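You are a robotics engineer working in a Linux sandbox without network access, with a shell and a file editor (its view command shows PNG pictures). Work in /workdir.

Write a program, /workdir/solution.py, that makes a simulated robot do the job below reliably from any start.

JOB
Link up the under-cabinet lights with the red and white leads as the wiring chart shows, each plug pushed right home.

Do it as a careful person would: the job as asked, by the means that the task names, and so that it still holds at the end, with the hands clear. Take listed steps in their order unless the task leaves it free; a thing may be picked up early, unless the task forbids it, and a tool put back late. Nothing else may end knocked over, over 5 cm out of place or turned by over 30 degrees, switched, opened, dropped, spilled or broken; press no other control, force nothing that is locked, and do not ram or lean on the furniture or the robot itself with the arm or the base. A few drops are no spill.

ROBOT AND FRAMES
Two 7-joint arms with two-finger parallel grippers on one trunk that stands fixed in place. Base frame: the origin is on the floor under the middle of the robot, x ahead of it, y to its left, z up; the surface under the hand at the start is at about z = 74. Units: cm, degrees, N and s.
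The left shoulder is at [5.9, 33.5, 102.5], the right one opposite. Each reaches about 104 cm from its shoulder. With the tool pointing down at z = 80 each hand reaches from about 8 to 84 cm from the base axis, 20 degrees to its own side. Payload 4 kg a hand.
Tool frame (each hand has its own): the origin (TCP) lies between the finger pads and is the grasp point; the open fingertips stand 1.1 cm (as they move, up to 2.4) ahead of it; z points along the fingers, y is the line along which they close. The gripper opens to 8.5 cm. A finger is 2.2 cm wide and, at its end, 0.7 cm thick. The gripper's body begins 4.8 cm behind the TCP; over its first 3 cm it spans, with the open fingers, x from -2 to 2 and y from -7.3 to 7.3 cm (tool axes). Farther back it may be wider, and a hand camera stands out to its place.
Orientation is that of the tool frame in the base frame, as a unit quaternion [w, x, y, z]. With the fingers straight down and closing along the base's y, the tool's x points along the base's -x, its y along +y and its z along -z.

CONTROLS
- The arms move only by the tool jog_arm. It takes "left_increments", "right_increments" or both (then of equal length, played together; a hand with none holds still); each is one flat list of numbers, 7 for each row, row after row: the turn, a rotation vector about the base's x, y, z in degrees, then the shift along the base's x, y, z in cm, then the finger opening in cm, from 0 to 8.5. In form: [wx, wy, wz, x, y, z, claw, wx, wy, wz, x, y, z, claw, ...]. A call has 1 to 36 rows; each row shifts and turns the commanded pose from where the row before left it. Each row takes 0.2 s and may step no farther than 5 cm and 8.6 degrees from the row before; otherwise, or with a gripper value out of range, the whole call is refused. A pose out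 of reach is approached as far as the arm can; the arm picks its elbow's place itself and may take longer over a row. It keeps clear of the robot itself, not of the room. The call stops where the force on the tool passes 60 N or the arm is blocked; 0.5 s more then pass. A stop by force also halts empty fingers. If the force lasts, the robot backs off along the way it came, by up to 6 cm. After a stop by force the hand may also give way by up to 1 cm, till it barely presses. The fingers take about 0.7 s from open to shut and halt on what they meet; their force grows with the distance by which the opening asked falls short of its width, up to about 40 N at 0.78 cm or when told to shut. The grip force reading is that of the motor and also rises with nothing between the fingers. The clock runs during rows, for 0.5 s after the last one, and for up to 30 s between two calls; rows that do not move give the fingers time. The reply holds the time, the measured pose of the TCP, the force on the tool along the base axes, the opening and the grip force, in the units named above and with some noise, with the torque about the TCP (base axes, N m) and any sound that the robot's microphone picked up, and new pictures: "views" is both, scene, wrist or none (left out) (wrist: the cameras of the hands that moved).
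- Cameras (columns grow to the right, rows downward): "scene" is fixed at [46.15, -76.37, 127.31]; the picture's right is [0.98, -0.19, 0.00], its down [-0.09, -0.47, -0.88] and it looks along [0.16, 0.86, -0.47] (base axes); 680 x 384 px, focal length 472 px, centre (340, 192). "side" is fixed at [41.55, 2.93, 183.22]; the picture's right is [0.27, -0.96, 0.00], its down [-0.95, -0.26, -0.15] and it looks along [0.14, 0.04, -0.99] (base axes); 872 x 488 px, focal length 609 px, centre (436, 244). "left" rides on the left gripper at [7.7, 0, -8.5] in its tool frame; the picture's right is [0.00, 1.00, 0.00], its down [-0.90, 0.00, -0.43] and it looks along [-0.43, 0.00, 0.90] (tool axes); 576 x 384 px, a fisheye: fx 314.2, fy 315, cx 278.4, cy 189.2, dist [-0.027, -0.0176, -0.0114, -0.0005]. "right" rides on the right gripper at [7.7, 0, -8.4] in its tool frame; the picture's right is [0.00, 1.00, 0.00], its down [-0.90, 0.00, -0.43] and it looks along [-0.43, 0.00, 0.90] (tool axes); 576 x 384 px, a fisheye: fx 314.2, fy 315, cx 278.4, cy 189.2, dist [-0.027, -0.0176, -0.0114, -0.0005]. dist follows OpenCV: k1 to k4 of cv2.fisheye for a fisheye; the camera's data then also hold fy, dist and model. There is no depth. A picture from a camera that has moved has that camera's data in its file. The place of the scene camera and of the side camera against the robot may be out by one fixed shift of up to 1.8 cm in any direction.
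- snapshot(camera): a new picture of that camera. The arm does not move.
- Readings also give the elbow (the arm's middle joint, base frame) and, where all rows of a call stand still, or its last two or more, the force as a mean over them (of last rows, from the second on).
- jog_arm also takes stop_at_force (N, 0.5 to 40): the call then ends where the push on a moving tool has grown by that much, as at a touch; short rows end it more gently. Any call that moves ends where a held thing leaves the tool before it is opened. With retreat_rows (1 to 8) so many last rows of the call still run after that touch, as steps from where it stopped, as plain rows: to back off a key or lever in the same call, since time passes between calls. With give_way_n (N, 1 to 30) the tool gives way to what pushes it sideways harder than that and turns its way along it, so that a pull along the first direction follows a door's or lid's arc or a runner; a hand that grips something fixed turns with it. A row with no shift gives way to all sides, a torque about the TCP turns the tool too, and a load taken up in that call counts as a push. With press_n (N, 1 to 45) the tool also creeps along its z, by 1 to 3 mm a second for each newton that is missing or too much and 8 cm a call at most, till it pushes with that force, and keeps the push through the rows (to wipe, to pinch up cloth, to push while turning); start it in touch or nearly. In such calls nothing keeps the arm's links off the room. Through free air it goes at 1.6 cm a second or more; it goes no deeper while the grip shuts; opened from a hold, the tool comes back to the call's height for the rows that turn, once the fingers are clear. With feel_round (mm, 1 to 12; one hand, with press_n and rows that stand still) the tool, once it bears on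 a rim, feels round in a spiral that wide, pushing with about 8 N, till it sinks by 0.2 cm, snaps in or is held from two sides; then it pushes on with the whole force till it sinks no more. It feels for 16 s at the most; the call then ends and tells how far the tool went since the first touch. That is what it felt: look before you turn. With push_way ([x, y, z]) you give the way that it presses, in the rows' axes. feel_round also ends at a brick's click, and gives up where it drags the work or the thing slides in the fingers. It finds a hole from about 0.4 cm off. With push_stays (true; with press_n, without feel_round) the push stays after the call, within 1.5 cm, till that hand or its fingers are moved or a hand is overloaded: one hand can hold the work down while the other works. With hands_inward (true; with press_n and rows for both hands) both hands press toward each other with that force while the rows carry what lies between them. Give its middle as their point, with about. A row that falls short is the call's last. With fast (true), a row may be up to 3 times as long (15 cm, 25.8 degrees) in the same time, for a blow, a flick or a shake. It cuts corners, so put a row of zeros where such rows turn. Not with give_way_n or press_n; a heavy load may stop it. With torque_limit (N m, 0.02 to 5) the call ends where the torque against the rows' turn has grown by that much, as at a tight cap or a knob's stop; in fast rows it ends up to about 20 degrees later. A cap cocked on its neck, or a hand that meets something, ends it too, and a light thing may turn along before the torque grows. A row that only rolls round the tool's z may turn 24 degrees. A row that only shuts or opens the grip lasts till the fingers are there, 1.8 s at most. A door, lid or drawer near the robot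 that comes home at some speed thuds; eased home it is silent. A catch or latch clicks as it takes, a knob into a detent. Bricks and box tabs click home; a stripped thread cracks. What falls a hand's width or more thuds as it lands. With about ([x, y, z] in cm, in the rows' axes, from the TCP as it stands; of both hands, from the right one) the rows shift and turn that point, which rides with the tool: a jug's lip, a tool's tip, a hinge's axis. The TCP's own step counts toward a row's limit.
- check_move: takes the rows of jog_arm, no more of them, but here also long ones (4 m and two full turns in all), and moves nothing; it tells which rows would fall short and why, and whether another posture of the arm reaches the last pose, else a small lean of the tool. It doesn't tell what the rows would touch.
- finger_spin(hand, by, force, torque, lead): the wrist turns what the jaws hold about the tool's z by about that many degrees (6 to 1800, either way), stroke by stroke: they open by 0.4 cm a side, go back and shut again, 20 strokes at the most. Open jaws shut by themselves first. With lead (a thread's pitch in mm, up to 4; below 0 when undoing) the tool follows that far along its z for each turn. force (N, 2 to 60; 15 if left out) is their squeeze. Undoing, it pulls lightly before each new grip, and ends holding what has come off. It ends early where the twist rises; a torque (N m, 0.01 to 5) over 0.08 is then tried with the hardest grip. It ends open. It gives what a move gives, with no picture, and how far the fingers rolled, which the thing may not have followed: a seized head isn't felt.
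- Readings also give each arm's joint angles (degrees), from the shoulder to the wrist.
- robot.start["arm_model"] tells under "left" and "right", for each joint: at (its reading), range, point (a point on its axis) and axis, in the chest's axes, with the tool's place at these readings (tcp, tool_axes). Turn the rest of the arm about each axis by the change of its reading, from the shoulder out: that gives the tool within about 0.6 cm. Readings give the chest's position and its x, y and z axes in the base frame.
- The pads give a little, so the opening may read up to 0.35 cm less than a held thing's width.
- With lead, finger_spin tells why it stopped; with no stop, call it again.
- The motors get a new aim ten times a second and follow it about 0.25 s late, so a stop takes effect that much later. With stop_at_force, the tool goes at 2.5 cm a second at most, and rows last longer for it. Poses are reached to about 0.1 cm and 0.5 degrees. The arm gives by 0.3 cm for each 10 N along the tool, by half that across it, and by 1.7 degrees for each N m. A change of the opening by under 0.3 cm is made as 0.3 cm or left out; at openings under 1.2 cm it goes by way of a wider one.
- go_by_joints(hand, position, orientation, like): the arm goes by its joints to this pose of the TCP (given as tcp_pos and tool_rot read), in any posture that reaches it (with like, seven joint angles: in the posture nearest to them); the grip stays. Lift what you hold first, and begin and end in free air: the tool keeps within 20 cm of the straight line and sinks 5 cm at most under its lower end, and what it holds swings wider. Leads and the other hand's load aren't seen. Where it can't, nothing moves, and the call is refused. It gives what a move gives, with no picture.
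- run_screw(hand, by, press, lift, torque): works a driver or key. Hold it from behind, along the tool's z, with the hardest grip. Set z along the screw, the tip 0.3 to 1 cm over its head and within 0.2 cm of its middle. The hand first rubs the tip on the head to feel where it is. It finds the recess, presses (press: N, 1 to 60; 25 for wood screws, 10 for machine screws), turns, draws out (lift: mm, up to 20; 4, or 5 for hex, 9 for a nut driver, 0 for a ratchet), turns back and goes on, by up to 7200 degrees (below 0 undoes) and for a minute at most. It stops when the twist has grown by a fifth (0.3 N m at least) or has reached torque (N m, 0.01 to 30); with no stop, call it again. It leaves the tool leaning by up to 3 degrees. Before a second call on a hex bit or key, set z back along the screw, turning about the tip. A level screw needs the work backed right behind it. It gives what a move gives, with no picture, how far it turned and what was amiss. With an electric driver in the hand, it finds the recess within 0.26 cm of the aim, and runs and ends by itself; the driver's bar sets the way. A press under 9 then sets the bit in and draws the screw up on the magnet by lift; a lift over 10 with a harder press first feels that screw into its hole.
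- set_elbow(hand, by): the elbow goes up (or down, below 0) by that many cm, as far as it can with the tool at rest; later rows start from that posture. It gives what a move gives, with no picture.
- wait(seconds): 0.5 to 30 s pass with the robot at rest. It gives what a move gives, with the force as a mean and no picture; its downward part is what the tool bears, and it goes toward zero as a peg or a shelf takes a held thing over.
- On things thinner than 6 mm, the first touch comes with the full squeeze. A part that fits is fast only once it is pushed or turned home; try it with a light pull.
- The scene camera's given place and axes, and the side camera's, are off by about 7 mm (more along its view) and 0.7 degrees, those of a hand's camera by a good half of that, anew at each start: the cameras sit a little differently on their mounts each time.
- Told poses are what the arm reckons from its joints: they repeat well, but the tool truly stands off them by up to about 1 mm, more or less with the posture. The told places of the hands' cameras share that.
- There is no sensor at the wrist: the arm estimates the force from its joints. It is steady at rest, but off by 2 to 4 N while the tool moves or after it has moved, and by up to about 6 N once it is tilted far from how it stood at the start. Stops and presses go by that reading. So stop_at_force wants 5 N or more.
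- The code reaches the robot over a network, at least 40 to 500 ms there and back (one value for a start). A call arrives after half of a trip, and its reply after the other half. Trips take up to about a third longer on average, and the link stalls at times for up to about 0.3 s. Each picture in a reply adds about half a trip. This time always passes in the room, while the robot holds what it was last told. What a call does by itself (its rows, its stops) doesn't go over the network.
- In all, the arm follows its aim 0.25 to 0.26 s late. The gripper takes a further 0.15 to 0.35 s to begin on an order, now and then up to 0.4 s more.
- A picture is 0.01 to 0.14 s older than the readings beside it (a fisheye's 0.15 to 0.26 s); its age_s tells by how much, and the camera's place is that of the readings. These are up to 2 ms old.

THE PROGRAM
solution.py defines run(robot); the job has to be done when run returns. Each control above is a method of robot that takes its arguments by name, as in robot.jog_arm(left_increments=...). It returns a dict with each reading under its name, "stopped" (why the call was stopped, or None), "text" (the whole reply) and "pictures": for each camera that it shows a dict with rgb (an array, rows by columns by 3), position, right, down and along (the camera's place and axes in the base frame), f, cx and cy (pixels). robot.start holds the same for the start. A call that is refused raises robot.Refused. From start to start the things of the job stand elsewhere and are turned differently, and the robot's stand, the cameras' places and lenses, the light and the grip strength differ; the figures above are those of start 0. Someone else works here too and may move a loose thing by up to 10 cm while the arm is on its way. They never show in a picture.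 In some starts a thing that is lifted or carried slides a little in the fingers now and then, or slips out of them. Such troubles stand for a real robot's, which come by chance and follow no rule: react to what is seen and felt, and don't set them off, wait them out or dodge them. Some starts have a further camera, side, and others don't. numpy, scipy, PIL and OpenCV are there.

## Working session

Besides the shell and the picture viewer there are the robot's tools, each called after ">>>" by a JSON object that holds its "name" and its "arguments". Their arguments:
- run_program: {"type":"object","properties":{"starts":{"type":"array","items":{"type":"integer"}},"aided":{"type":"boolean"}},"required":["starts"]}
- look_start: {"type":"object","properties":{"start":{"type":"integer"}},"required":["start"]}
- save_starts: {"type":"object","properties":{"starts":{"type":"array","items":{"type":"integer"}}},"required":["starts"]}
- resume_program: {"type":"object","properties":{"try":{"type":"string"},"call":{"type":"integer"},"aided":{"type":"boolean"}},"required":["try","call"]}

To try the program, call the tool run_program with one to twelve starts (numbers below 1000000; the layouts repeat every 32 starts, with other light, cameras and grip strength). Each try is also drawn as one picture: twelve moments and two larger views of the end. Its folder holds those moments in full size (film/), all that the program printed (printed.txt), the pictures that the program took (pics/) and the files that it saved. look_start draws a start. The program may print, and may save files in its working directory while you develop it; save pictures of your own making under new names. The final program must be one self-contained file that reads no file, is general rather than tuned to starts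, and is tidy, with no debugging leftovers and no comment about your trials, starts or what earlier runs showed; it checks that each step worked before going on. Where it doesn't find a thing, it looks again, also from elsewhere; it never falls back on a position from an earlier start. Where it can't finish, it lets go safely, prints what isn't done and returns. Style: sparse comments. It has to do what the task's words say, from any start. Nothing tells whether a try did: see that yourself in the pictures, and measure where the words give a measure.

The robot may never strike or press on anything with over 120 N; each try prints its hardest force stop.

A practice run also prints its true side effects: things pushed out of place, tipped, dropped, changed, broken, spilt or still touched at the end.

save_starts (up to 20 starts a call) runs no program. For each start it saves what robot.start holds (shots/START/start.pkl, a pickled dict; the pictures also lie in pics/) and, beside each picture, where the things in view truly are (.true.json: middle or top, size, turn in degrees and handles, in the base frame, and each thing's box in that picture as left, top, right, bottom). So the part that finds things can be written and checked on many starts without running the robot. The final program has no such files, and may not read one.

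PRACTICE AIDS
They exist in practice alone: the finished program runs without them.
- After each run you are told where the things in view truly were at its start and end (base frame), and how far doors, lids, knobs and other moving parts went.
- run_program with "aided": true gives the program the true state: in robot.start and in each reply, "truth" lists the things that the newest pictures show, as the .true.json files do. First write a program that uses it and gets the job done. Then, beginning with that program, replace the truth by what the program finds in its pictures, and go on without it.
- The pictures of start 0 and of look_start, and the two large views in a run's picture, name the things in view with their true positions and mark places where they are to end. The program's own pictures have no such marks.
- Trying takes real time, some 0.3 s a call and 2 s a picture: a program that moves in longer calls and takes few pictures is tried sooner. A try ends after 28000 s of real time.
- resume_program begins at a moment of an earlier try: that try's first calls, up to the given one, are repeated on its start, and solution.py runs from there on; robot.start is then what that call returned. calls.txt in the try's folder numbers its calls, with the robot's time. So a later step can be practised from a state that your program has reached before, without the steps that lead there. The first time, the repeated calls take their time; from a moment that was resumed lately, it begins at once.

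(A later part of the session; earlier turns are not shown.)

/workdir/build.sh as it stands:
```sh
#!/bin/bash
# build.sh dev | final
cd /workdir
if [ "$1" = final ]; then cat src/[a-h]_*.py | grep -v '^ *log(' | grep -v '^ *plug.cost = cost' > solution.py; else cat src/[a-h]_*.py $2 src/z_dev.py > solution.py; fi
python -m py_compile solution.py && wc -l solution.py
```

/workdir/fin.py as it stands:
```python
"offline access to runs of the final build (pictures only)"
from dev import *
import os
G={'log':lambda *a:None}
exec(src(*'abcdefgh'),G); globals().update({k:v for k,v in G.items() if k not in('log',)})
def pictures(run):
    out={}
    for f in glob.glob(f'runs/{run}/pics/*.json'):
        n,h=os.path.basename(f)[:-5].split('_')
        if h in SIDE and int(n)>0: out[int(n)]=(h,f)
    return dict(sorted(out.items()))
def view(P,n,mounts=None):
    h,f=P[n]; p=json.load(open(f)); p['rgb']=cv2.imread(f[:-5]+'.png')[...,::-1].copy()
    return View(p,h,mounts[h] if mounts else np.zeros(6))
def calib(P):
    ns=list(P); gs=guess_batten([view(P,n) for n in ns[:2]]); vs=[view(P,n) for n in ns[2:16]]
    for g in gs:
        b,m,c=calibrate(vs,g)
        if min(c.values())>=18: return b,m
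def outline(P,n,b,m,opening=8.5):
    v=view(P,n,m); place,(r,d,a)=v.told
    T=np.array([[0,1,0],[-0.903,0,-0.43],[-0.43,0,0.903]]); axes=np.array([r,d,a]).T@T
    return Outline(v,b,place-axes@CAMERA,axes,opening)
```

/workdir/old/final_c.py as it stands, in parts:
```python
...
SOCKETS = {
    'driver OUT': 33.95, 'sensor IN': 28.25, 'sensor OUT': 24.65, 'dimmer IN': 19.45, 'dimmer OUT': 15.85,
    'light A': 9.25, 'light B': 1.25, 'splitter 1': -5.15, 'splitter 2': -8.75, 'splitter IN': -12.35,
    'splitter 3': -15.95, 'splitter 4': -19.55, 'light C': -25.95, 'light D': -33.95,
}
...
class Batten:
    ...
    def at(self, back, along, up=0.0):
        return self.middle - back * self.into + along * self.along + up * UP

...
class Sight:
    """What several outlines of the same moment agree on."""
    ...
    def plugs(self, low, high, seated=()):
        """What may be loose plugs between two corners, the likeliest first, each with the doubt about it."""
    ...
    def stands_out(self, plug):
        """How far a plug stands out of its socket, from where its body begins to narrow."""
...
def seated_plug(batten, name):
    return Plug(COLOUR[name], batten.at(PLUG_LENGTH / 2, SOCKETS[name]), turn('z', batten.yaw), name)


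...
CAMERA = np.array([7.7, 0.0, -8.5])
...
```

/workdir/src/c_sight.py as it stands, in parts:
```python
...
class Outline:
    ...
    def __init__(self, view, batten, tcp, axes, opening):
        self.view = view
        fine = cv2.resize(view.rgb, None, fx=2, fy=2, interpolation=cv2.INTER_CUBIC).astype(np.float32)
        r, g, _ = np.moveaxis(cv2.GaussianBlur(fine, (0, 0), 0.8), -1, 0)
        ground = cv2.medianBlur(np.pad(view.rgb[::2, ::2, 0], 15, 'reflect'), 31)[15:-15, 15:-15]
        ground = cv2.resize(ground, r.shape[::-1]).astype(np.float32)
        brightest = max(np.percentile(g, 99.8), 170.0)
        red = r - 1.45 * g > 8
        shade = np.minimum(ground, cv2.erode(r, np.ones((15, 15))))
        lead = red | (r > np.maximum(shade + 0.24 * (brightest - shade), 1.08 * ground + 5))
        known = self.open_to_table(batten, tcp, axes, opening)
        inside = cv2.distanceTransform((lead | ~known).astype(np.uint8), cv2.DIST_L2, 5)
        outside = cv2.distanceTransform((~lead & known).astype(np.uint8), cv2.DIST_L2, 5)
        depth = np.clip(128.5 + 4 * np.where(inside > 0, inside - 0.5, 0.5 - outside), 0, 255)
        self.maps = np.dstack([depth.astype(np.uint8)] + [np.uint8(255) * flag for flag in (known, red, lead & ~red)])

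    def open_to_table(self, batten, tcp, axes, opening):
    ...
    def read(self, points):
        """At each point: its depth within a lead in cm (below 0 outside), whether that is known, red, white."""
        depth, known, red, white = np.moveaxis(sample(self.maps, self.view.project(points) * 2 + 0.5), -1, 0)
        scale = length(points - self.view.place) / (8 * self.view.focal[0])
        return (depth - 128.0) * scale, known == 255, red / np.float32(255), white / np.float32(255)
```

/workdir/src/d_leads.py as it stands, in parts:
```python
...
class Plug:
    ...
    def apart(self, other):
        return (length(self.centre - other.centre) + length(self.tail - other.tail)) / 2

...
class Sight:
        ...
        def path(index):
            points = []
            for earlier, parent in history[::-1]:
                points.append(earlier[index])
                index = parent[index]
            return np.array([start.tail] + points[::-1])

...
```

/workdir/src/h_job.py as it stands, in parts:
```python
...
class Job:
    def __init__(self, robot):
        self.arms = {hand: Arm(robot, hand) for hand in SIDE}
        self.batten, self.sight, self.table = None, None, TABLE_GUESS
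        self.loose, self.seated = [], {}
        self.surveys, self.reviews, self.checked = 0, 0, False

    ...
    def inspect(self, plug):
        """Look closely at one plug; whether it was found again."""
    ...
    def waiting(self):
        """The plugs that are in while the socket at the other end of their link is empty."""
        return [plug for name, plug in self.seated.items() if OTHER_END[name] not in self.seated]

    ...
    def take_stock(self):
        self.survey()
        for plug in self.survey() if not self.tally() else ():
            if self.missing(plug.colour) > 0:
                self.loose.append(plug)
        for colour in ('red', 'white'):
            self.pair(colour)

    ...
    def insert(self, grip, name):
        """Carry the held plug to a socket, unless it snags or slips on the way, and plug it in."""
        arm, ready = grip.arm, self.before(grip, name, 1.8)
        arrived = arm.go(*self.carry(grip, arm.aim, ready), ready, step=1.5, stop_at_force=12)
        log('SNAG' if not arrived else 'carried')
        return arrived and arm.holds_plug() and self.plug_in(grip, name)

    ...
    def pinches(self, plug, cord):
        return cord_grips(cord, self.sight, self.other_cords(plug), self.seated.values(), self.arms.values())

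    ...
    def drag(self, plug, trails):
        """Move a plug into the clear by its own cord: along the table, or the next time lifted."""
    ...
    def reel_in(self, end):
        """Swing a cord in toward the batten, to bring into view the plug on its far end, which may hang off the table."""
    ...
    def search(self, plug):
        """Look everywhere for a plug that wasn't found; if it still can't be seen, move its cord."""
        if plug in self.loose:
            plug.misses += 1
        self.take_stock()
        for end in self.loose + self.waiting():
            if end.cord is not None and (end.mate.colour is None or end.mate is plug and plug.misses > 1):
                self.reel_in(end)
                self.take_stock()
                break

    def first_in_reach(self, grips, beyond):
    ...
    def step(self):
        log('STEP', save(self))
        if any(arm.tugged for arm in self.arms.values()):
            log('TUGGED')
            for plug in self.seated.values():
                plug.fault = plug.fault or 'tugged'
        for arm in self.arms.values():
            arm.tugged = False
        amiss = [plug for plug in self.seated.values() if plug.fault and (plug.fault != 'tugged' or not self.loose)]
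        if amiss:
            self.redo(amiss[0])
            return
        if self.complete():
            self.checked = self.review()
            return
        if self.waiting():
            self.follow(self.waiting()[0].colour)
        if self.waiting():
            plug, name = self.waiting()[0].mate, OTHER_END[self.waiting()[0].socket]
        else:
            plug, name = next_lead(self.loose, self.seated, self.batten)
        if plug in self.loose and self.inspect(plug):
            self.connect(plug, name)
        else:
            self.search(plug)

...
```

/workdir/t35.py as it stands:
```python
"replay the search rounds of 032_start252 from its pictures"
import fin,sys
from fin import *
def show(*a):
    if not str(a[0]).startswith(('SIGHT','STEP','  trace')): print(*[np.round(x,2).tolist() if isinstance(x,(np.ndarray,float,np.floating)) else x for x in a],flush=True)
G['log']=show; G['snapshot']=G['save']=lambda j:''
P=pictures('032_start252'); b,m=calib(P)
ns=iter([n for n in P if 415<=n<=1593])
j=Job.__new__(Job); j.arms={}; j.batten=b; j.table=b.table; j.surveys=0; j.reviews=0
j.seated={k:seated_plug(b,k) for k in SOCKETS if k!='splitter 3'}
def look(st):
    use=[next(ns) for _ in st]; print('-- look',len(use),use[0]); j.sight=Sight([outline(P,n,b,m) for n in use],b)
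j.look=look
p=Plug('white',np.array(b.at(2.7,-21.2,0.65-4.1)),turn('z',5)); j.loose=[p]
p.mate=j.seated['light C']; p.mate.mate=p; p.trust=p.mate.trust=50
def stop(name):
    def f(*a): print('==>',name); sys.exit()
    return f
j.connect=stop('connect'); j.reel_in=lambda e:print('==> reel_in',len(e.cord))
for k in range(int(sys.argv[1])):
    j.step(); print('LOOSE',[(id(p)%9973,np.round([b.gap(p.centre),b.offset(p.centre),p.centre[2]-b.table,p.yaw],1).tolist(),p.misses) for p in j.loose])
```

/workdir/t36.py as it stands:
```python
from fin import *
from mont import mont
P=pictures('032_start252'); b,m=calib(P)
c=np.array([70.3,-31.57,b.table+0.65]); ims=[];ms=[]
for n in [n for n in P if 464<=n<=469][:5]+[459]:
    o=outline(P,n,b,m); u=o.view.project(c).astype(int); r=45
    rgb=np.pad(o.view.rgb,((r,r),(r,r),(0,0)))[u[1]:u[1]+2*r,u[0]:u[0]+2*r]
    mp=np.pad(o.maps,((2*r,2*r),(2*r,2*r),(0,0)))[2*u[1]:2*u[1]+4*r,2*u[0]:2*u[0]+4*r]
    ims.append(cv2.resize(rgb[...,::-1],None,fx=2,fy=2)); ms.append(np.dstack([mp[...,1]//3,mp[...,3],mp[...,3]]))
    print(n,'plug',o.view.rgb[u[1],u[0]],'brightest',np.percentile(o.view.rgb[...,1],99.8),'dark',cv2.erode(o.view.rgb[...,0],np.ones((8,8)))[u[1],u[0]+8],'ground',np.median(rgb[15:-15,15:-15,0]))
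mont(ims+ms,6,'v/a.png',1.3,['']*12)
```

View /workdir/v/a.png

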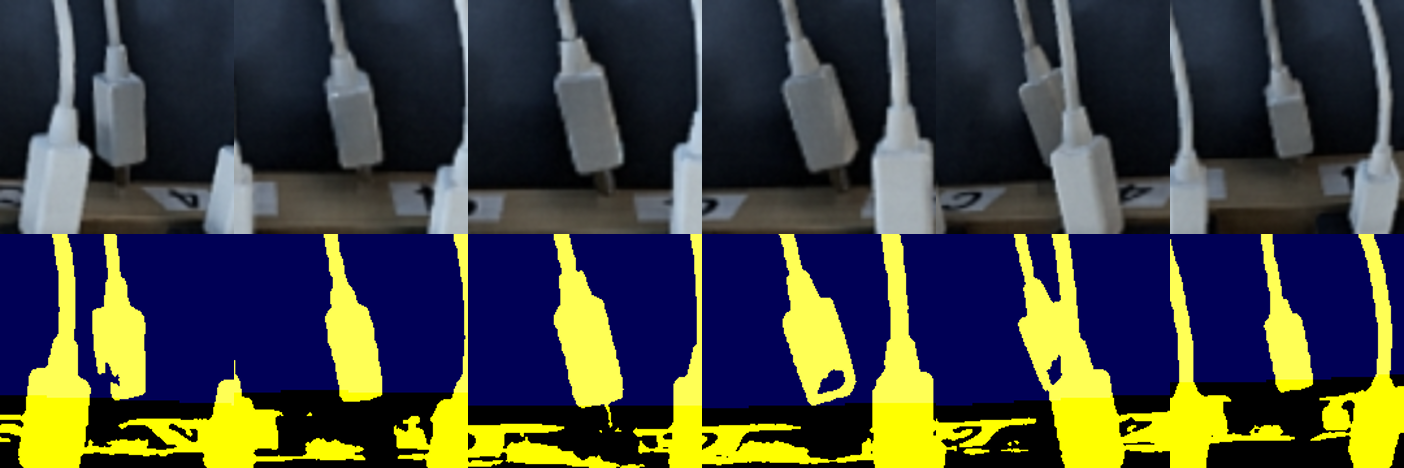

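```bash
cd /workdir && cat > /tmp/e5.py <<'E'
def edit(p,*pairs):
    s=open(p).read()
    for a,b in pairs:
        assert s.count(a)==1,a
        s=s.replace(a,b)
    open(p,'w').write(s)
E
python - <<'E'
import sys; sys.path.insert(0,'/tmp')
from e5 import edit
edit('src/h_job.py',
 ("self.surveys, self.reviews, self.checked = 0, 0, False","self.surveys, self.searches, self.reviews, self.checked = 0, 0, 0, False"),
 ('''        """Look everywhere for a plug that wasn't found; if it still can't be seen, move its cord."""
        if plug in self.loose:
            plug.misses += 1
        self.take_stock()
        for end in self.loose + self.waiting():
            if end.cord is not None and (end.mate.colour is None or end.mate is plug and plug.misses > 1):
                self.reel_in(end)
                self.take_stock()
                break
''','''        """Look everywhere for a plug that wasn't found; if it still can't be made out, move its cord."""
        self.searches += 1
        if plug in self.loose:
            plug.misses += 1
        self.take_stock()
        for end in self.loose + self.waiting():
            mate = end.mate
            elusive = self.searches > 1 and plug is not None and mate in self.loose and mate.apart(plug) < 2
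            if elusive and mate.fresh and mate.cord is not None and self.searches % 3:
                self.drag(mate, self.pinches(mate, mate.cord))
            elif end.cord is not None and (elusive or mate.colour is None):
                self.reel_in(end)
            else:
                continue
            self.take_stock()
            break
'''),
 ("""        if plug in self.loose and self.inspect(plug):
""","""        if plug in self.loose and self.inspect(plug):
            self.searches = 0
"""))
E
sed -i "s/j.surveys=0; j.reviews=0/j.surveys=0; j.reviews=0; j.searches=0/; s/^j.connect=stop('connect');/j.connect=stop('connect'); j.drag=stop('drag'); j.pinches=lambda *a:{};/" t35.py
echo "== logic alone"; timeout 280 python t35.py 4 | grep -v '^pairs\|^-- look'
python - <<'E'
import sys; sys.path.insert(0,'/tmp')
from e5 import edit
edit('/workdir/src/c_sight.py',
 ("""        known = self.open_to_table(batten, tcp, axes, opening)
""","""        # A white plug in deep shadow passes only along its edges; fill it in.
        lead |= (r > 1.8 * ground) & (cv2.morphologyEx(lead.astype(np.uint8), cv2.MORPH_CLOSE, np.ones((19, 19))) > 0)
        known = self.open_to_table(batten, tcp, axes, opening)
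"""))
E
echo "== with mask"; timeout 200 python t35.py 2 | grep -v '^pairs\|^-- look'; python t36.py >/dev/null
```

```text
== logic alone
found [('w', 70.23, -31.59, 0.65, 10.62, 0.23)] gone 1 loose 1  doubtful []
found [] gone 0 loose 1  doubtful []
found [('w', 70.25, -31.6, 0.65, 12.08, 0.26)] gone 0 loose 1  doubtful []
LOOSE [(6683, [2.4, -22.2, 0.7, 12.1], 1)]
found [('w', 70.32, -31.55, 0.65, 12.01, 0.29)] gone 0 loose 1  doubtful []
found [] gone 1 loose 0 TALLY doubtful []
found [('w', 70.43, -31.57, 0.65, 11.71, 0.22)] gone 0 loose 1  doubtful []
==> drag
== with mask
found [('w', 70.28, -31.58, 0.65, 11.48, 0.23)] gone 1 loose 1  doubtful []
found [('w', 70.21, -31.58, 0.65, 14.65, 0.32)] gone 0 loose 1  doubtful []
==> connect
```

View /workdir/v/a.png

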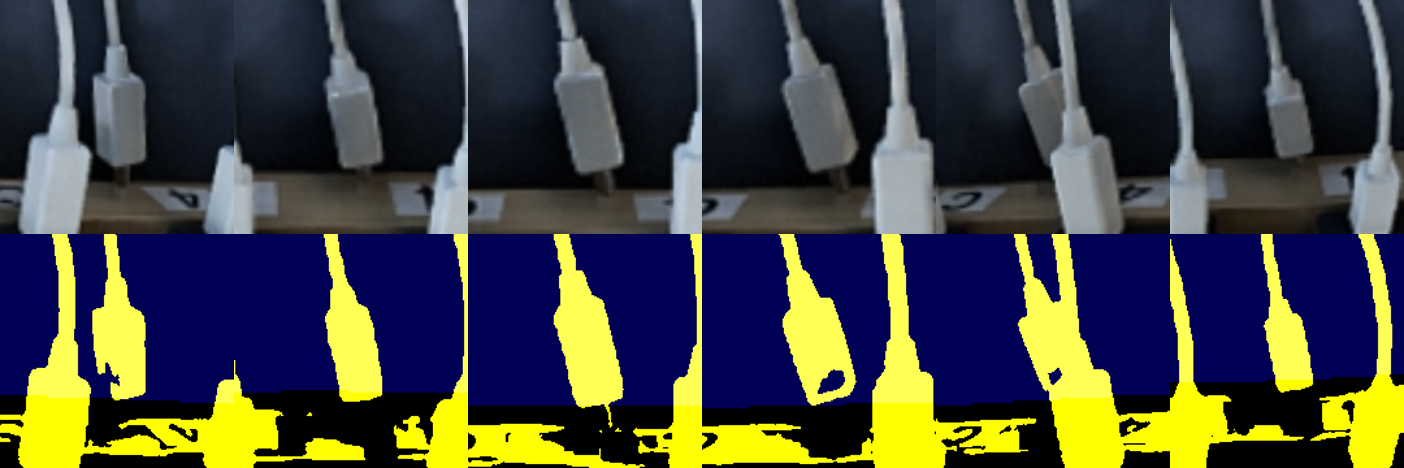

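```bash
cd /workdir && python - <<'E'
import sys; sys.path.insert(0,'/tmp')
from e5 import edit
edit('/workdir/src/c_sight.py',
 ("""        red = r - 1.45 * g > 8
        shade = np.minimum(ground, cv2.erode(r, np.ones((15, 15))))
        lead = red | (r > np.maximum(shade + 0.24 * (brightest - shade), 1.08 * ground + 5))
        # A white plug in deep shadow passes only along its edges; fill it in.
        lead |= (r > 1.8 * ground) & (cv2.morphologyEx(lead.astype(np.uint8), cv2.MORPH_CLOSE, np.ones((19, 19))) > 0)
""","""
        def bright(window):
            shade = np.minimum(ground, cv2.erode(r, np.ones((window, window))))
            return r > np.maximum(shade + 0.24 * (brightest - shade), 1.08 * ground + 5)

        red = r - 1.45 * g > 8
        lead = red | bright(15)
        # A white plug in deep shadow stands out only along its edges; fill it in.
        lead |= bright(41) & (cv2.morphologyEx(lead.astype(np.uint8), cv2.MORPH_CLOSE, np.ones((19, 19))) > 0)
"""))
E
python t36.py >/dev/null; cp v/a.png v/b.png
cat > t37.py <<'E'
from fin import *
from multiprocessing import Pool
H={}; exec(open('old/final_c.py').read(),H)
def one(d):
    P=pictures(d[5:]); b,m=calib(P); ns=list(P); T=np.array([[0,1,0],[-0.903,0,-0.43],[-0.43,0,0.903]])
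    def old(n):
        v=view(P,n,m); place,ax=v.told; axes=ax.T@T
        return H['Outline'](v,b,place-axes@CAMERA,axes,8.5)
    res=[]
    A=Sight([old(n) for n in ns[16:39]],b); B=Sight([outline(P,n,b,m) for n in ns[16:39]],b)
    grow=np.mean([((y.maps[...,3]>x.maps[...,3])&(x.maps[...,1]>0)).sum()/max(((x.maps[...,0]>128)&(x.maps[...,1]>0)).sum(),1) for x,y in zip(A.outlines,B.outlines)])
    lo,hi=b.at(33,-50),b.at(0.5,50); lo,hi=np.minimum(lo,hi),np.maximum(lo,hi); lo[2],hi[2]=b.table+0.65,b.table+6.5
    fa,fb=[[p for p,x in S.plugs(lo,hi).items() if x<0.36] for S in (A,B)]
    shift=max(min(p.apart(q) for q in fb) for p in fa)
    A=Sight([old(n) for n in ns[-38:-23]],b); B=Sight([outline(P,n,b,m) for n in ns[-38:-23]],b)
    do=[B.stands_out(seated_plug(b,k))-A.stands_out(seated_plug(b,k)) for k in SOCKETS]
    return d[5:],f'mask +{100*grow:.2f}% plugs {len(fa)}/{len(fb)} shift {shift:.2f} out {min(do):.2f}..{max(do):.2f}'
with Pool(4) as p:
    for r in p.map(one,sorted(glob.glob('runs/032_start*'))): print(*r)
E
timeout 560 python t37.py
```

```text
032_start244 mask +1.29% plugs 14/14 shift 0.06 out 0.00..0.02
032_start245 mask +1.81% plugs 14/14 shift 0.08 out 0.00..0.02
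032_start246 mask +2.16% plugs 14/14 shift 0.09 out 0.00..0.00
032_start247 mask +1.56% plugs 14/14 shift 0.07 out 0.00..0.02
032_start248 mask +1.53% plugs 14/14 shift 0.02 out 0.00..0.02
032_start249 mask +1.41% plugs 14/14 shift 0.07 out 0.00..0.03
032_start250 mask +1.59% plugs 14/14 shift 0.05 out 0.00..0.03
032_start251 mask +1.23% plugs 14/14 shift 0.06 out 0.00..0.03
032_start252 mask +1.90% plugs 14/14 shift 0.12 out 0.00..0.00
032_start253 mask +2.06% plugs 14/14 shift 0.07 out 0.00..0.02
```

View /workdir/v/b.png

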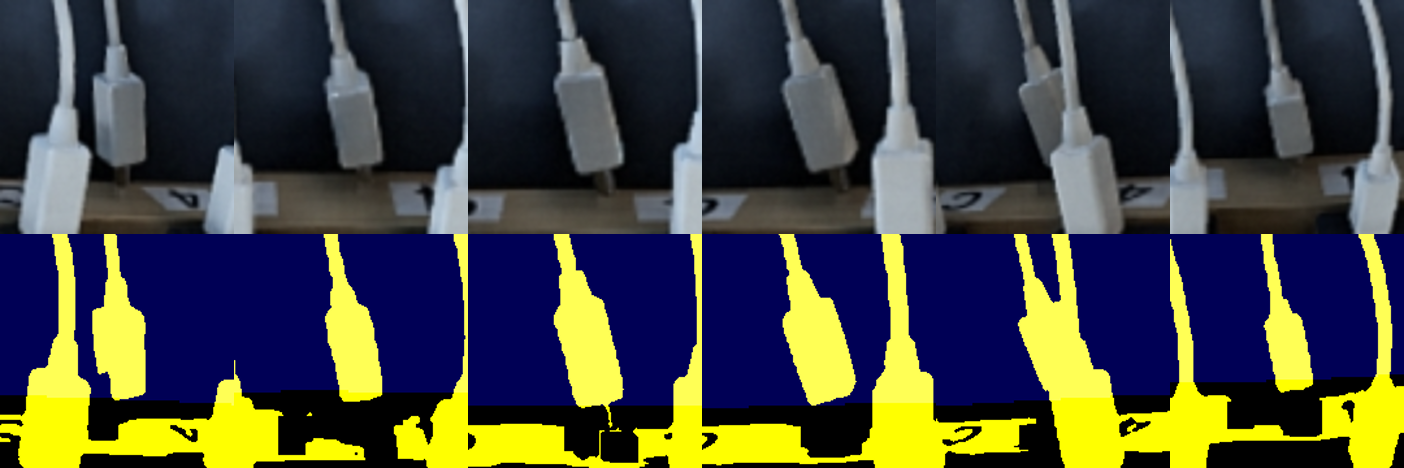

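```bash
cd /workdir && timeout 200 python t35.py 2 | grep -v '^pairs\|^-- look'; ./build.sh final && cp solution.py old/final_d.py && cp -r src old/src033 && ./build.sh dev
```

```text
found [('w', 70.36, -31.59, 0.65, 10.76, 0.15)] gone 1 loose 1  doubtful []
found [('w', 70.24, -31.57, 0.65, 14.97, 0.21)] gone 0 loose 1  doubtful []
==> connect
1410 solution.py
1483 solution.py
```

>>> {"name": "run_program", "arguments": {"starts": [252,240,254,255,256,257,258,259,260,261]}}

```text
start 252: the program ran to its end; ended at 1483 s after 525 calls; force stops 0; side effects: none; picture: runs/033_start252/film.png
truly, at the start (base frame, cm): link lead middle [56.3, 26.6, 74.2]; barrel plug middle [66.3, 31.7, 74.6], turned -75.0 degrees; barrel plug middle [67.5, 27.0, 74.6], turned -75.0 degrees; link lead middle [55.1, 18.6, 74.2]; barrel plug middle [66.3, 18.7, 74.6], turned -102.0 degrees; barrel plug middle [65.4, 14.0, 74.6], turned -102.0 degrees; link lead middle [50.4, 1.2, 74.2]; barrel plug middle [59.7, 7.5, 74.6], turned -68.0 degrees; barrel plug middle [61.4, 3.1, 74.6], turned -68.0 degrees; link lead middle [51.3, -10.2, 74.2]; barrel plug middle [62.3, -7.8, 74.6], turned -90.0 degrees; barrel plug middle [62.3, -12.6, 74.6], turned -90.0 degrees; link lead middle [49.7, -21.3, 74.2]; barrel plug middle [60.6, -18.5, 74.6], turned -88.0 degrees; barrel plug middle [60.8, -23.3, 74.6], turned -88.0 degrees; link lead middle [47.2, -31.0, 74.2]
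truly, at the end (base frame, cm): link lead middle [60.6, 21.4, 76.1]; barrel plug middle [71.4, 24.5, 78.1], turned -90.0 degrees; barrel plug middle [71.4, 18.8, 78.1], turned -90.0 degrees; link lead middle [60.6, 12.4, 76.1]; barrel plug middle [71.4, 15.2, 78.1], turned -90.0 degrees; barrel plug middle [71.4, 10.0, 78.1], turned -90.0 degrees; link lead middle [63.7, -7.7, 76.7]; barrel plug middle [71.4, 6.4, 78.1], turned -89.0 degrees; barrel plug middle [71.4, -21.7, 78.1], turned -91.0 degrees; link lead middle [61.1, -7.4, 75.8]; barrel plug middle [71.4, -0.2, 78.1], turned -90.0 degrees; barrel plug middle [71.4, -14.6, 78.1], turned -90.0 degrees; link lead middle [60.7, -13.0, 76.1]; barrel plug middle [71.4, -8.2, 78.1], turned -90.0 degrees; barrel plug middle [71.4, -18.2, 78.1], turned -90.0 degrees; link lead middle [61.1, -36.1, 76.1]
All seven leads are plugged in as the chart shows.

start 240: the program ran to its end; ended at 1177 s after 439 calls; force stops 0; side effects: none; picture: runs/033_start240/film.png
truly, at the start (base frame, cm): link lead middle [56.3, 47.3, 74.2]; barrel plug middle [66.8, 43.4, 74.6], turned -123.0 degrees; barrel plug middle [64.2, 39.4, 74.6], turned -123.0 degrees; link lead middle [50.1, 24.9, 74.2]; barrel plug middle [61.3, 25.5, 74.6], turned -99.0 degrees; barrel plug middle [60.5, 20.8, 74.6], turned -99.0 degrees; link lead middle [56.9, 17.3, 74.2]; barrel plug middle [68.2, 19.7, 74.6], turned -98.0 degrees; barrel plug middle [67.5, 14.9, 74.6], turned -98.0 degrees; link lead middle [52.3, 4.3, 74.2]; barrel plug middle [63.3, 6.3, 74.6], turned -89.0 degrees; barrel plug middle [63.3, 1.5, 74.6], turned -89.0 degrees; link lead middle [45.8, -1.5, 74.3]; barrel plug middle [55.3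, 4.9, 74.7], turned -73.0 degrees; barrel plug middle [57.2, -1.8, 74.6], turned -77.0 degrees; link lead middle [50.7, -18.6, 74.2]
truly, at the end (base frame, cm): link lead middle [61.5, 29.7, 76.1]; barrel plug middle [71.4, 34.5, 78.1], turned -90.0 degrees; barrel plug middle [71.3, 28.8, 78.1], turned -90.0 degrees; link lead middle [60.6, 22.9, 76.1]; barrel plug middle [71.4, 25.2, 78.1], turned -90.0 degrees; barrel plug middle [71.4, 20.0, 78.1], turned -90.0 degrees; link lead middle [63.7, 1.7, 76.9]; barrel plug middle [71.4, 16.4, 78.1], turned -90.0 degrees; barrel plug middle [71.4, -11.8, 78.1], turned -90.0 degrees; link lead middle [61.0, -2.0, 75.9]; barrel plug middle [71.4, 1.8, 78.1], turned -90.0 degrees; barrel plug middle [71.4, -8.2, 78.1], turned -91.0 degrees; link lead middle [64.6, 0.3, 79.1]; barrel plug middle [71.3, 9.8, 78.2], turned -88.0 degrees; barrel plug middle [71.4, -4.6, 78.1], turned -89.0 degrees; link lead middle [60.8, -20.3, 76.0]
All seven leads are plugged in as the chart shows.

start 254: the program ran to its end; ended at 1248 s after 425 calls; force stops 0; side effects: none; picture: runs/033_start254/film.png
truly, at the start (base frame, cm): link lead middle [46.7, 29.8, 74.3]; barrel plug middle [58.1, 30.6, 74.6], turned -95.0 degrees; barrel plug middle [57.2, 26.7, 74.6], turned -96.0 degrees; link lead middle [53.1, 26.8, 74.2]; barrel plug middle [64.4, 25.9, 74.6], turned -107.0 degrees; barrel plug middle [62.7, 21.4, 74.6], turned -105.0 degrees; link lead middle [50.6, 10.0, 74.2]; barrel plug middle [60.8, 14.7, 74.6], turned -78.0 degrees; barrel plug middle [61.8, 10.0, 74.6], turned -78.0 degrees; link lead middle [57.3, 2.8, 74.2]; barrel plug middle [68.4, 4.3, 74.6], turned -94.0 degrees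; barrel plug middle [68.0, -0.5, 74.6], turned -94.0 degrees; link lead middle [50.3, -4.5, 74.2]; barrel plug middle [61.3, -6.8, 74.6], turned -114.0 degrees; barrel plug middle [59.3, -11.2, 74.6], turned -114.0 degrees; link lead middle [54.4, -17.4, 74.2]
truly, at the end (base frame, cm): link lead middle [60.6, 31.8, 76.0]; barrel plug middle [71.4, 34.5, 78.1], turned -90.0 degrees; barrel plug middle [71.4, 28.8, 78.0], turned -90.0 degrees; link lead middle [60.6, 22.7, 76.0]; barrel plug middle [71.4, 25.2, 78.1], turned -90.0 degrees; barrel plug middle [71.4, 20.0, 78.1], turned -90.0 degrees; link lead middle [63.7, 2.3, 76.7]; barrel plug middle [71.4, 16.4, 78.1], turned -89.0 degrees; barrel plug middle [71.4, -11.8, 78.1], turned -91.0 degrees; link lead middle [61.1, 2.4, 75.8]; barrel plug middle [71.4, 9.8, 78.1], turned -90.0 degrees; barrel plug middle [71.4, -4.6, 78.1], turned -90.0 degrees; link lead middle [60.7, -3.1, 76.1]; barrel plug middle [71.4, 1.8, 78.1], turned -90.0 degrees; barrel plug middle [71.4, -8.2, 78.1], turned -90.0 degrees; link lead middle [60.8, -20.3, 76.0]
All seven leads are plugged in as the chart shows.

start 255: the program ran to its end; ended at 2224 s after 765 calls; force stops 0; side effects: none; picture: runs/033_start255/film.png
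truly, at the start (base frame, cm): link lead middle [45.8, 32.1, 74.2]; barrel plug middle [55.3, 38.1, 74.6], turned -70.0 degrees; barrel plug middle [56.9, 33.6, 74.6], turned -70.0 degrees; link lead middle [54.2, 17.8, 74.4]; barrel plug middle [62.7, 25.2, 74.6], turned -60.0 degrees; barrel plug middle [64.5, 21.5, 74.6], turned -57.0 degrees; link lead middle [55.1, 14.9, 74.3]; barrel plug middle [67.0, 16.4, 74.6], turned -92.0 degrees; barrel plug middle [64.9, 11.9, 74.6], turned -88.0 degrees; link lead middle [52.0, 1.7, 74.2]; barrel plug middle [63.2, 2.0, 74.6], turned -101.0 degrees; barrel plug middle [62.3, -2.7, 74.6], turned -101.0 degrees; link lead middle [54.7, -7.4, 74.2]; barrel plug middle [65.9, -8.4, 74.6], turned -108.0 degrees; barrel plug middle [64.4, -13.0, 74.6], turned -108.0 degrees; link lead middle [54.5, -22.0, 74.2]
truly, at the end (base frame, cm): link lead middle [60.6, 31.4, 76.1]; barrel plug middle [71.4, 34.5, 78.1], turned -90.0 degrees; barrel plug middle [71.4, 28.8, 78.1], turned -90.0 degrees; link lead middle [63.0, 17.5, 76.7]; barrel plug middle [71.4, 25.2, 78.1], turned -90.0 degrees; barrel plug middle [71.4, 20.0, 78.1], turned -90.0 degrees; link lead middle [63.8, 2.9, 76.9]; barrel plug middle [71.4, 16.4, 78.1], turned -90.0 degrees; barrel plug middle [71.4, -11.8, 78.1], turned -90.0 degrees; link lead middle [61.1, 2.6, 75.9]; barrel plug middle [71.4, 9.8, 78.1], turned -90.0 degrees; barrel plug middle [71.4, -4.6, 78.1], turned -90.0 degrees; link lead middle [60.8, -3.1, 76.0]; barrel plug middle [71.4, 1.8, 78.1], turned -90.0 degrees; barrel plug middle [71.4, -8.2, 78.1], turned -90.0 degrees; link lead middle [60.8, -20.3, 76.1]
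All seven leads are plugged in as the chart shows.

start 256: the program ran to its end; ended at 1283 s after 464 calls; force stops 0; side effects: none; picture: runs/033_start256/film.png
truly, at the start (base frame, cm): link lead middle [55.8, 36.6, 74.2]; barrel plug middle [65.6, 42.0, 74.6], turned -73.0 degrees; barrel plug middle [66.9, 37.4, 74.6], turned -73.0 degrees; link lead middle [48.8, 34.3, 74.4]; barrel plug middle [59.6, 31.7, 74.7], turned -118.0 degrees; barrel plug middle [57.5, 27.1, 74.6], turned -113.0 degrees; link lead middle [47.3, 20.5, 74.2]; barrel plug middle [58.1, 17.6, 74.6], turned -118.0 degrees; barrel plug middle [55.9, 13.3, 74.6], turned -118.0 degrees; link lead middle [52.2, 12.1, 74.3]; barrel plug middle [63.2, 12.5, 74.6], turned -99.0 degrees; barrel plug middle [62.5, 7.7, 74.6], turned -99.0 degrees; link lead middle [55.7, 1.9, 74.2]; barrel plug middle [66.5, -1.2, 74.6], turned -118.0 degrees; barrel plug middle [64.3, -5.4, 74.6], turned -118.0 degrees; link lead middle [54.6, -12.1, 74.2]
truly, at the end (base frame, cm): link lead middle [60.6, 36.4, 76.1]; barrel plug middle [71.4, 39.5, 78.1], turned -90.0 degrees; barrel plug middle [71.4, 33.8, 78.1], turned -90.0 degrees; link lead middle [60.6, 28.0, 76.0]; barrel plug middle [71.3, 30.2, 78.1], turned -90.0 degrees; barrel plug middle [71.4, 25.0, 78.1], turned -90.0 degrees; link lead middle [63.7, 7.4, 77.1]; barrel plug middle [71.4, 21.4, 78.1], turned -90.0 degrees; barrel plug middle [71.4, -6.8, 78.1], turned -90.0 degrees; link lead middle [61.1, 7.6, 75.9]; barrel plug middle [71.4, 14.8, 78.1], turned -90.0 degrees; barrel plug middle [71.4, 0.4, 78.1], turned -90.0 degrees; link lead middle [61.5, 2.6, 76.2]; barrel plug middle [71.4, -3.2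, 78.1], turned -90.0 degrees; barrel plug middle [71.4, 6.8, 78.1], turned -90.0 degrees; link lead middle [60.8, -15.3, 76.0]
All seven leads are plugged in as the chart shows.

start 257: the program ran to its end; ended at 1260 s after 458 calls; force stops 0; side effects: none; picture: runs/033_start257/film.png
truly, at the start (base frame, cm): link lead middle [54.8, 38.7, 74.2]; barrel plug middle [66.0, 37.5, 74.6], turned -109.0 degrees; barrel plug middle [64.4, 32.9, 74.6], turned -109.0 degrees; link lead middle [47.5, 20.1, 74.2]; barrel plug middle [57.8, 24.4, 74.6], turned -80.0 degrees; barrel plug middle [58.6, 19.7, 74.6], turned -80.0 degrees; link lead middle [56.8, 15.0, 74.2]; barrel plug middle [68.0, 15.9, 74.6], turned -98.0 degrees; barrel plug middle [67.3, 11.1, 74.6], turned -98.0 degrees; link lead middle [51.8, -0.8, 74.2]; barrel plug middle [62.0, 3.9, 74.6], turned -74.0 degrees; barrel plug middle [63.1, -0.7, 74.6], turned -78.0 degrees; link lead middle [55.6, -8.5, 74.2]; barrel plug middle [66.8, -8.5, 74.6], turned -96.0 degrees; barrel plug middle [65.7, -13.1, 74.6], turned -104.0 degrees; link lead middle [46.6, -15.2, 74.2]
truly, at the end (base frame, cm): link lead middle [60.6, 31.5, 76.1]; barrel plug middle [71.4, 34.5, 78.1], turned -89.0 degrees; barrel plug middle [71.4, 28.8, 78.1], turned -90.0 degrees; link lead middle [60.6, 22.4, 76.0]; barrel plug middle [71.4, 25.2, 78.1], turned -90.0 degrees; barrel plug middle [71.4, 20.0, 78.1], turned -90.0 degrees; link lead middle [63.6, 2.3, 76.9]; barrel plug middle [71.4, 16.4, 78.1], turned -89.0 degrees; barrel plug middle [71.4, -11.8, 78.1], turned -90.0 degrees; link lead middle [61.1, 2.5, 76.0]; barrel plug middle [71.4, 9.8, 78.1], turned -90.0 degrees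; barrel plug middle [71.4, -4.6, 78.1], turned -90.0 degrees; link lead middle [60.8, -3.0, 76.0]; barrel plug middle [71.4, 1.8, 78.1], turned -90.0 degrees; barrel plug middle [71.4, -8.2, 78.1], turned -90.0 degrees; link lead middle [60.8, -20.2, 76.0]
All seven leads are plugged in as the chart shows.

start 258: the program ran to its end; ended at 1161 s after 430 calls; force stops 0; side effects: none; picture: runs/033_start258/film.png
truly, at the start (base frame, cm): link lead middle [56.2, 30.1, 74.2]; barrel plug middle [67.2, 32.2, 74.6], turned -92.0 degrees; barrel plug middle [67.1, 27.4, 74.6], turned -92.0 degrees; link lead middle [46.3, 18.0, 74.2]; barrel plug middle [56.8, 14.1, 74.6], turned -123.0 degrees; barrel plug middle [54.2, 10.1, 74.6], turned -123.0 degrees; link lead middle [50.7, 6.4, 74.2]; barrel plug middle [61.7, 8.3, 74.6], turned -92.0 degrees; barrel plug middle [61.5, 3.5, 74.6], turned -92.0 degrees; link lead middle [52.1, -1.0, 74.2]; barrel plug middle [63.3, -2.4, 74.6], turned -110.0 degrees; barrel plug middle [61.6, -6.9, 74.6], turned -110.0 degrees; link lead middle [54.4, -18.5, 74.2]; barrel plug middle [65.5, -19.6, 74.6], turned -108.0 degrees; barrel plug middle [64.1, -24.1, 74.6], turned -108.0 degrees; link lead middle [45.7, -31.4, 74.2]
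truly, at the end (base frame, cm): link lead middle [60.6, 21.4, 76.1]; barrel plug middle [71.4, 24.5, 78.1], turned -90.0 degrees; barrel plug middle [71.4, 18.8, 78.1], turned -90.0 degrees; link lead middle [60.6, 12.9, 76.0]; barrel plug middle [71.4, 15.2, 78.1], turned -90.0 degrees; barrel plug middle [71.4, 10.0, 78.1], turned -90.0 degrees; link lead middle [63.7, -7.7, 77.0]; barrel plug middle [71.4, 6.4, 78.1], turned -90.0 degrees; barrel plug middle [71.4, -21.8, 78.1], turned -90.0 degrees; link lead middle [61.1, -7.4, 76.0]; barrel plug middle [71.4, -0.2, 78.1], turned -90.0 degrees; barrel plug middle [71.4, -14.6, 78.1], turned -90.0 degrees; link lead middle [60.8, -13.0, 75.9]; barrel plug middle [71.4, -8.2, 78.1], turned -90.0 degrees; barrel plug middle [71.4, -18.2, 78.1], turned -90.0 degrees; link lead middle [60.7, -30.5, 76.0]
All seven leads are plugged in as the chart shows.

start 259: the program ran to its end; ended at 2505 s after 861 calls; force stops 0; side effects: none; picture: runs/033_start259/film.png
truly, at the start (base frame, cm): link lead middle [54.5, 40.2, 74.2]; barrel plug middle [65.1, 36.8, 74.6], turned -120.0 degrees; barrel plug middle [62.7, 32.6, 74.6], turned -120.0 degrees; link lead middle [54.5, 28.9, 74.2]; barrel plug middle [65.6, 27.6, 74.6], turned -109.0 degrees; barrel plug middle [64.0, 23.1, 74.6], turned -109.0 degrees; link lead middle [53.8, 14.2, 74.2]; barrel plug middle [64.9, 15.9, 74.6], turned -94.0 degrees; barrel plug middle [64.6, 11.1, 74.6], turned -94.0 degrees; link lead middle [57.5, 2.2, 74.2]; barrel plug middle [68.5, 4.2, 74.6], turned -92.0 degrees; barrel plug middle [68.4, -0.6, 74.6], turned -92.0 degrees; link lead middle [54.7, -8.8, 74.4]; barrel plug middle [65.1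, -4.4, 74.6], turned -78.0 degrees; barrel plug middle [65.9, -9.2, 74.7], turned -79.0 degrees; link lead middle [55.9, -12.6, 74.2]
truly, at the end (base frame, cm): link lead middle [60.6, 31.5, 76.1]; barrel plug middle [71.4, 34.5, 78.1], turned -90.0 degrees; barrel plug middle [71.4, 28.8, 78.1], turned -90.0 degrees; link lead middle [60.6, 22.5, 76.1]; barrel plug middle [71.4, 25.2, 78.1], turned -90.0 degrees; barrel plug middle [71.4, 20.0, 78.1], turned -90.0 degrees; link lead middle [63.8, 2.6, 77.0]; barrel plug middle [71.4, 16.4, 78.1], turned -90.0 degrees; barrel plug middle [71.4, -11.8, 78.1], turned -90.0 degrees; link lead middle [61.1, 3.0, 76.4]; barrel plug middle [71.4, 9.8, 78.1], turned -90.0 degrees; barrel plug middle [71.4, -4.6, 78.1], turned -90.0 degrees; link lead middle [60.8, -3.2, 75.8]; barrel plug middle [71.4, 1.8, 78.1], turned -90.0 degrees; barrel plug middle [71.4, -8.2, 78.1], turned -90.0 degrees; link lead middle [60.8, -20.5, 76.0]
All seven leads are plugged in as the chart shows.

start 260: the program ran to its end; ended at 1380 s after 509 calls; force stops 0; side effects: none; picture: runs/033_start260/film.png
truly, at the start (base frame, cm): link lead middle [49.1, 38.1, 74.2]; barrel plug middle [58.1, 44.6, 74.6], turned -66.0 degrees; barrel plug middle [60.1, 40.2, 74.6], turned -66.0 degrees; link lead middle [56.7, 31.6, 74.2]; barrel plug middle [66.7, 36.6, 74.6], turned -76.0 degrees; barrel plug middle [67.9, 31.9, 74.6], turned -76.0 degrees; link lead middle [48.0, 17.1, 74.2]; barrel plug middle [59.0, 19.0, 74.6], turned -93.0 degrees; barrel plug middle [58.8, 14.2, 74.6], turned -93.0 degrees; link lead middle [55.4, 7.8, 74.3]; barrel plug middle [65.0, 12.0, 74.6], turned -83.0 degrees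; barrel plug middle [67.2, 7.4, 74.6], turned -87.0 degrees; link lead middle [54.4, 4.2, 74.3]; barrel plug middle [65.5, 1.2, 74.6], turned -112.0 degrees; barrel plug middle [62.8, -2.6, 74.6], turned -117.0 degrees; link lead middle [49.2, -14.2, 74.2]
truly, at the end (base frame, cm): link lead middle [60.6, 36.4, 76.0]; barrel plug middle [71.3, 39.5, 78.1], turned -90.0 degrees; barrel plug middle [71.4, 33.8, 78.1], turned -90.0 degrees; link lead middle [60.6, 27.4, 76.0]; barrel plug middle [71.3, 30.2, 78.1], turned -90.0 degrees; barrel plug middle [71.4, 25.0, 78.1], turned -90.0 degrees; link lead middle [63.6, 7.4, 76.9]; barrel plug middle [71.3, 21.4, 78.1], turned -89.0 degrees; barrel plug middle [71.4, -6.7, 78.1], turned -91.0 degrees; link lead middle [61.1, 7.9, 76.0]; barrel plug middle [71.4, 14.8, 78.1], turned -90.0 degrees; barrel plug middle [71.3, 0.4, 78.1], turned -91.0 degrees; link lead middle [61.1, 2.8, 75.9]; barrel plug middle [71.3, 6.8, 78.1], turned -90.0 degrees; barrel plug middle [71.4, -3.2, 78.1], turned -91.0 degrees; link lead middle [60.8, -15.3, 76.0]
All seven leads are plugged in as the chart shows.

start 261: the program ran to its end; ended at 1409 s after 482 calls; force stops 0; side effects: none; picture: runs/033_start261/film.png
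truly, at the start (base frame, cm): link lead middle [53.1, 32.8, 74.4]; barrel plug middle [63.1, 39.2, 74.6], turned -68.0 degrees; barrel plug middle [63.7, 33.5, 74.6], turned -67.0 degrees; link lead middle [52.3, 30.8, 74.4]; barrel plug middle [63.6, 29.3, 74.7], turned -105.0 degrees; barrel plug middle [61.5, 25.0, 74.6], turned -115.0 degrees; link lead middle [47.1, 11.8, 74.2]; barrel plug middle [58.1, 13.8, 74.6], turned -92.0 degrees; barrel plug middle [57.9, 9.0, 74.6], turned -92.0 degrees; link lead middle [52.1, -4.8, 74.2]; barrel plug middle [60.8, 2.2, 74.6], turned -64.0 degrees; barrel plug middle [62.9, -2.1, 74.6], turned -64.0 degrees; link lead middle [56.4, -13.9, 74.4]; barrel plug middle [65.8, -8.3, 74.6], turned -79.0 degrees; barrel plug middle [67.7, -13.0, 74.6], turned -70.0 degrees; link lead middle [53.7, -16.8, 74.5]
truly, at the end (base frame, cm): link lead middle [60.6, 31.4, 76.0]; barrel plug middle [71.3, 34.5, 78.1], turned -90.0 degrees; barrel plug middle [71.4, 28.8, 78.1], turned -90.0 degrees; link lead middle [60.6, 22.3, 76.0]; barrel plug middle [71.3, 25.2, 78.1], turned -90.0 degrees; barrel plug middle [71.4, 20.0, 78.1], turned -90.0 degrees; link lead middle [63.7, 2.4, 76.9]; barrel plug middle [71.4, 16.4, 78.1], turned -89.0 degrees; barrel plug middle [71.4, -11.8, 78.1], turned -90.0 degrees; link lead middle [61.1, 2.6, 75.8]; barrel plug middle [71.4, 9.8, 78.1], turned -90.0 degrees; barrel plug middle [71.4, -4.6, 78.1], turned -90.0 degrees; link lead middle [62.6, -7.5, 76.0]; barrel plug middle [71.4, 1.8, 78.1], turned -89.0 degrees; barrel plug middle [71.4, -8.2, 78.1], turned -90.0 degrees; link lead middle [62.5, -15.9, 76.4]
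All seven leads are plugged in as the chart shows.
```

```bash
cd /workdir && ./build.sh final && cmp solution.py old/final_d.py && echo 'solution.py is the final build'; ./ev.sh 033; grep -l Traceback runs/033*/log.txt
```

```text
1410 solution.py
solution.py is the final build
033_start240 [439 1177] .............. OUT -0.08..0.02 WIRING ok 27
033_start252 [525 1482] ............. 381:DRAG 412:DRAG . OUT -0.18..0.05 466:REDO_driver_OUT_proud OUT -0.15..0.07 WIRING ok 34
033_start254 [425 1248] .............. OUT -0.05..0.07 WIRING ok 32
033_start255 [765 2224] ....... 239:DRAG .... 365:DRAG 388:NUDGE .. 466:FELT -4.9 473:PUT 478:TUGGED . 505:REDO_sensor_IN_tugged 522:REDO_driver_OUT_tugged 538:REDO_splitter_1_tugged 555:REDO_light_A_tugged 572:REDO_light_B_tugged 590:REDO_splitter_2_tugged 607:REDO_dimmer_IN_tugged 624:REDO_sensor_OUT_tugged 640:REDO_light_C_tugged 657:REDO_splitter_3_tugged 673:REDO_dimmer_OUT_tugged 690:REDO_splitter_IN_tugged 707:REDO_light_D_tugged OUT -0.15..-0.0 WIRING ok 36
033_start256 [464 1283] ...... 213:DRAG ........ OUT -0.0..0.12 WIRING ok 29
033_start257 [458 1260] ......... 285:DRAG . 338:slip .... OUT -0.08..0.05 WIRING ok 32
033_start258 [430 1161] .......... 310:slip .... OUT -0.15..0.02 WIRING ok 37
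033_start259 [861 2504] .......... 314:DRAG 330:T 361:NUDGE . 425:NUDGE 434:TUGGED 462:PUT 467:TUGGED 496:SNAG 497:PUT 502:TUGGED 503:blocked 503:UNHOOK 543:DRAG 553:TUGGED ... 637:REDO_dimmer_IN_tugged 654:REDO_sensor_OUT_tugged 670:REDO_sensor_IN_tugged 686:REDO_driver_OUT_tugged 702:REDO_light_C_tugged 719:REDO_splitter_3_tugged 735:REDO_splitter_2_tugged 751:REDO_light_B_tugged 768:REDO_dimmer_OUT_tugged 784:REDO_splitter_IN_tugged 801:REDO_light_A_tugged OUT -0.03..0.07 WIRING ok 31
033_start260 [509 1380] ......... 284:NUDGE 329:NUDGE ..... OUT -0.08..0.05 WIRING ok 32
033_start261 [482 1409] ....... 231:T ... 337:DRAG 361:blocked .... OUT -0.1..0.07 WIRING ok 47
```

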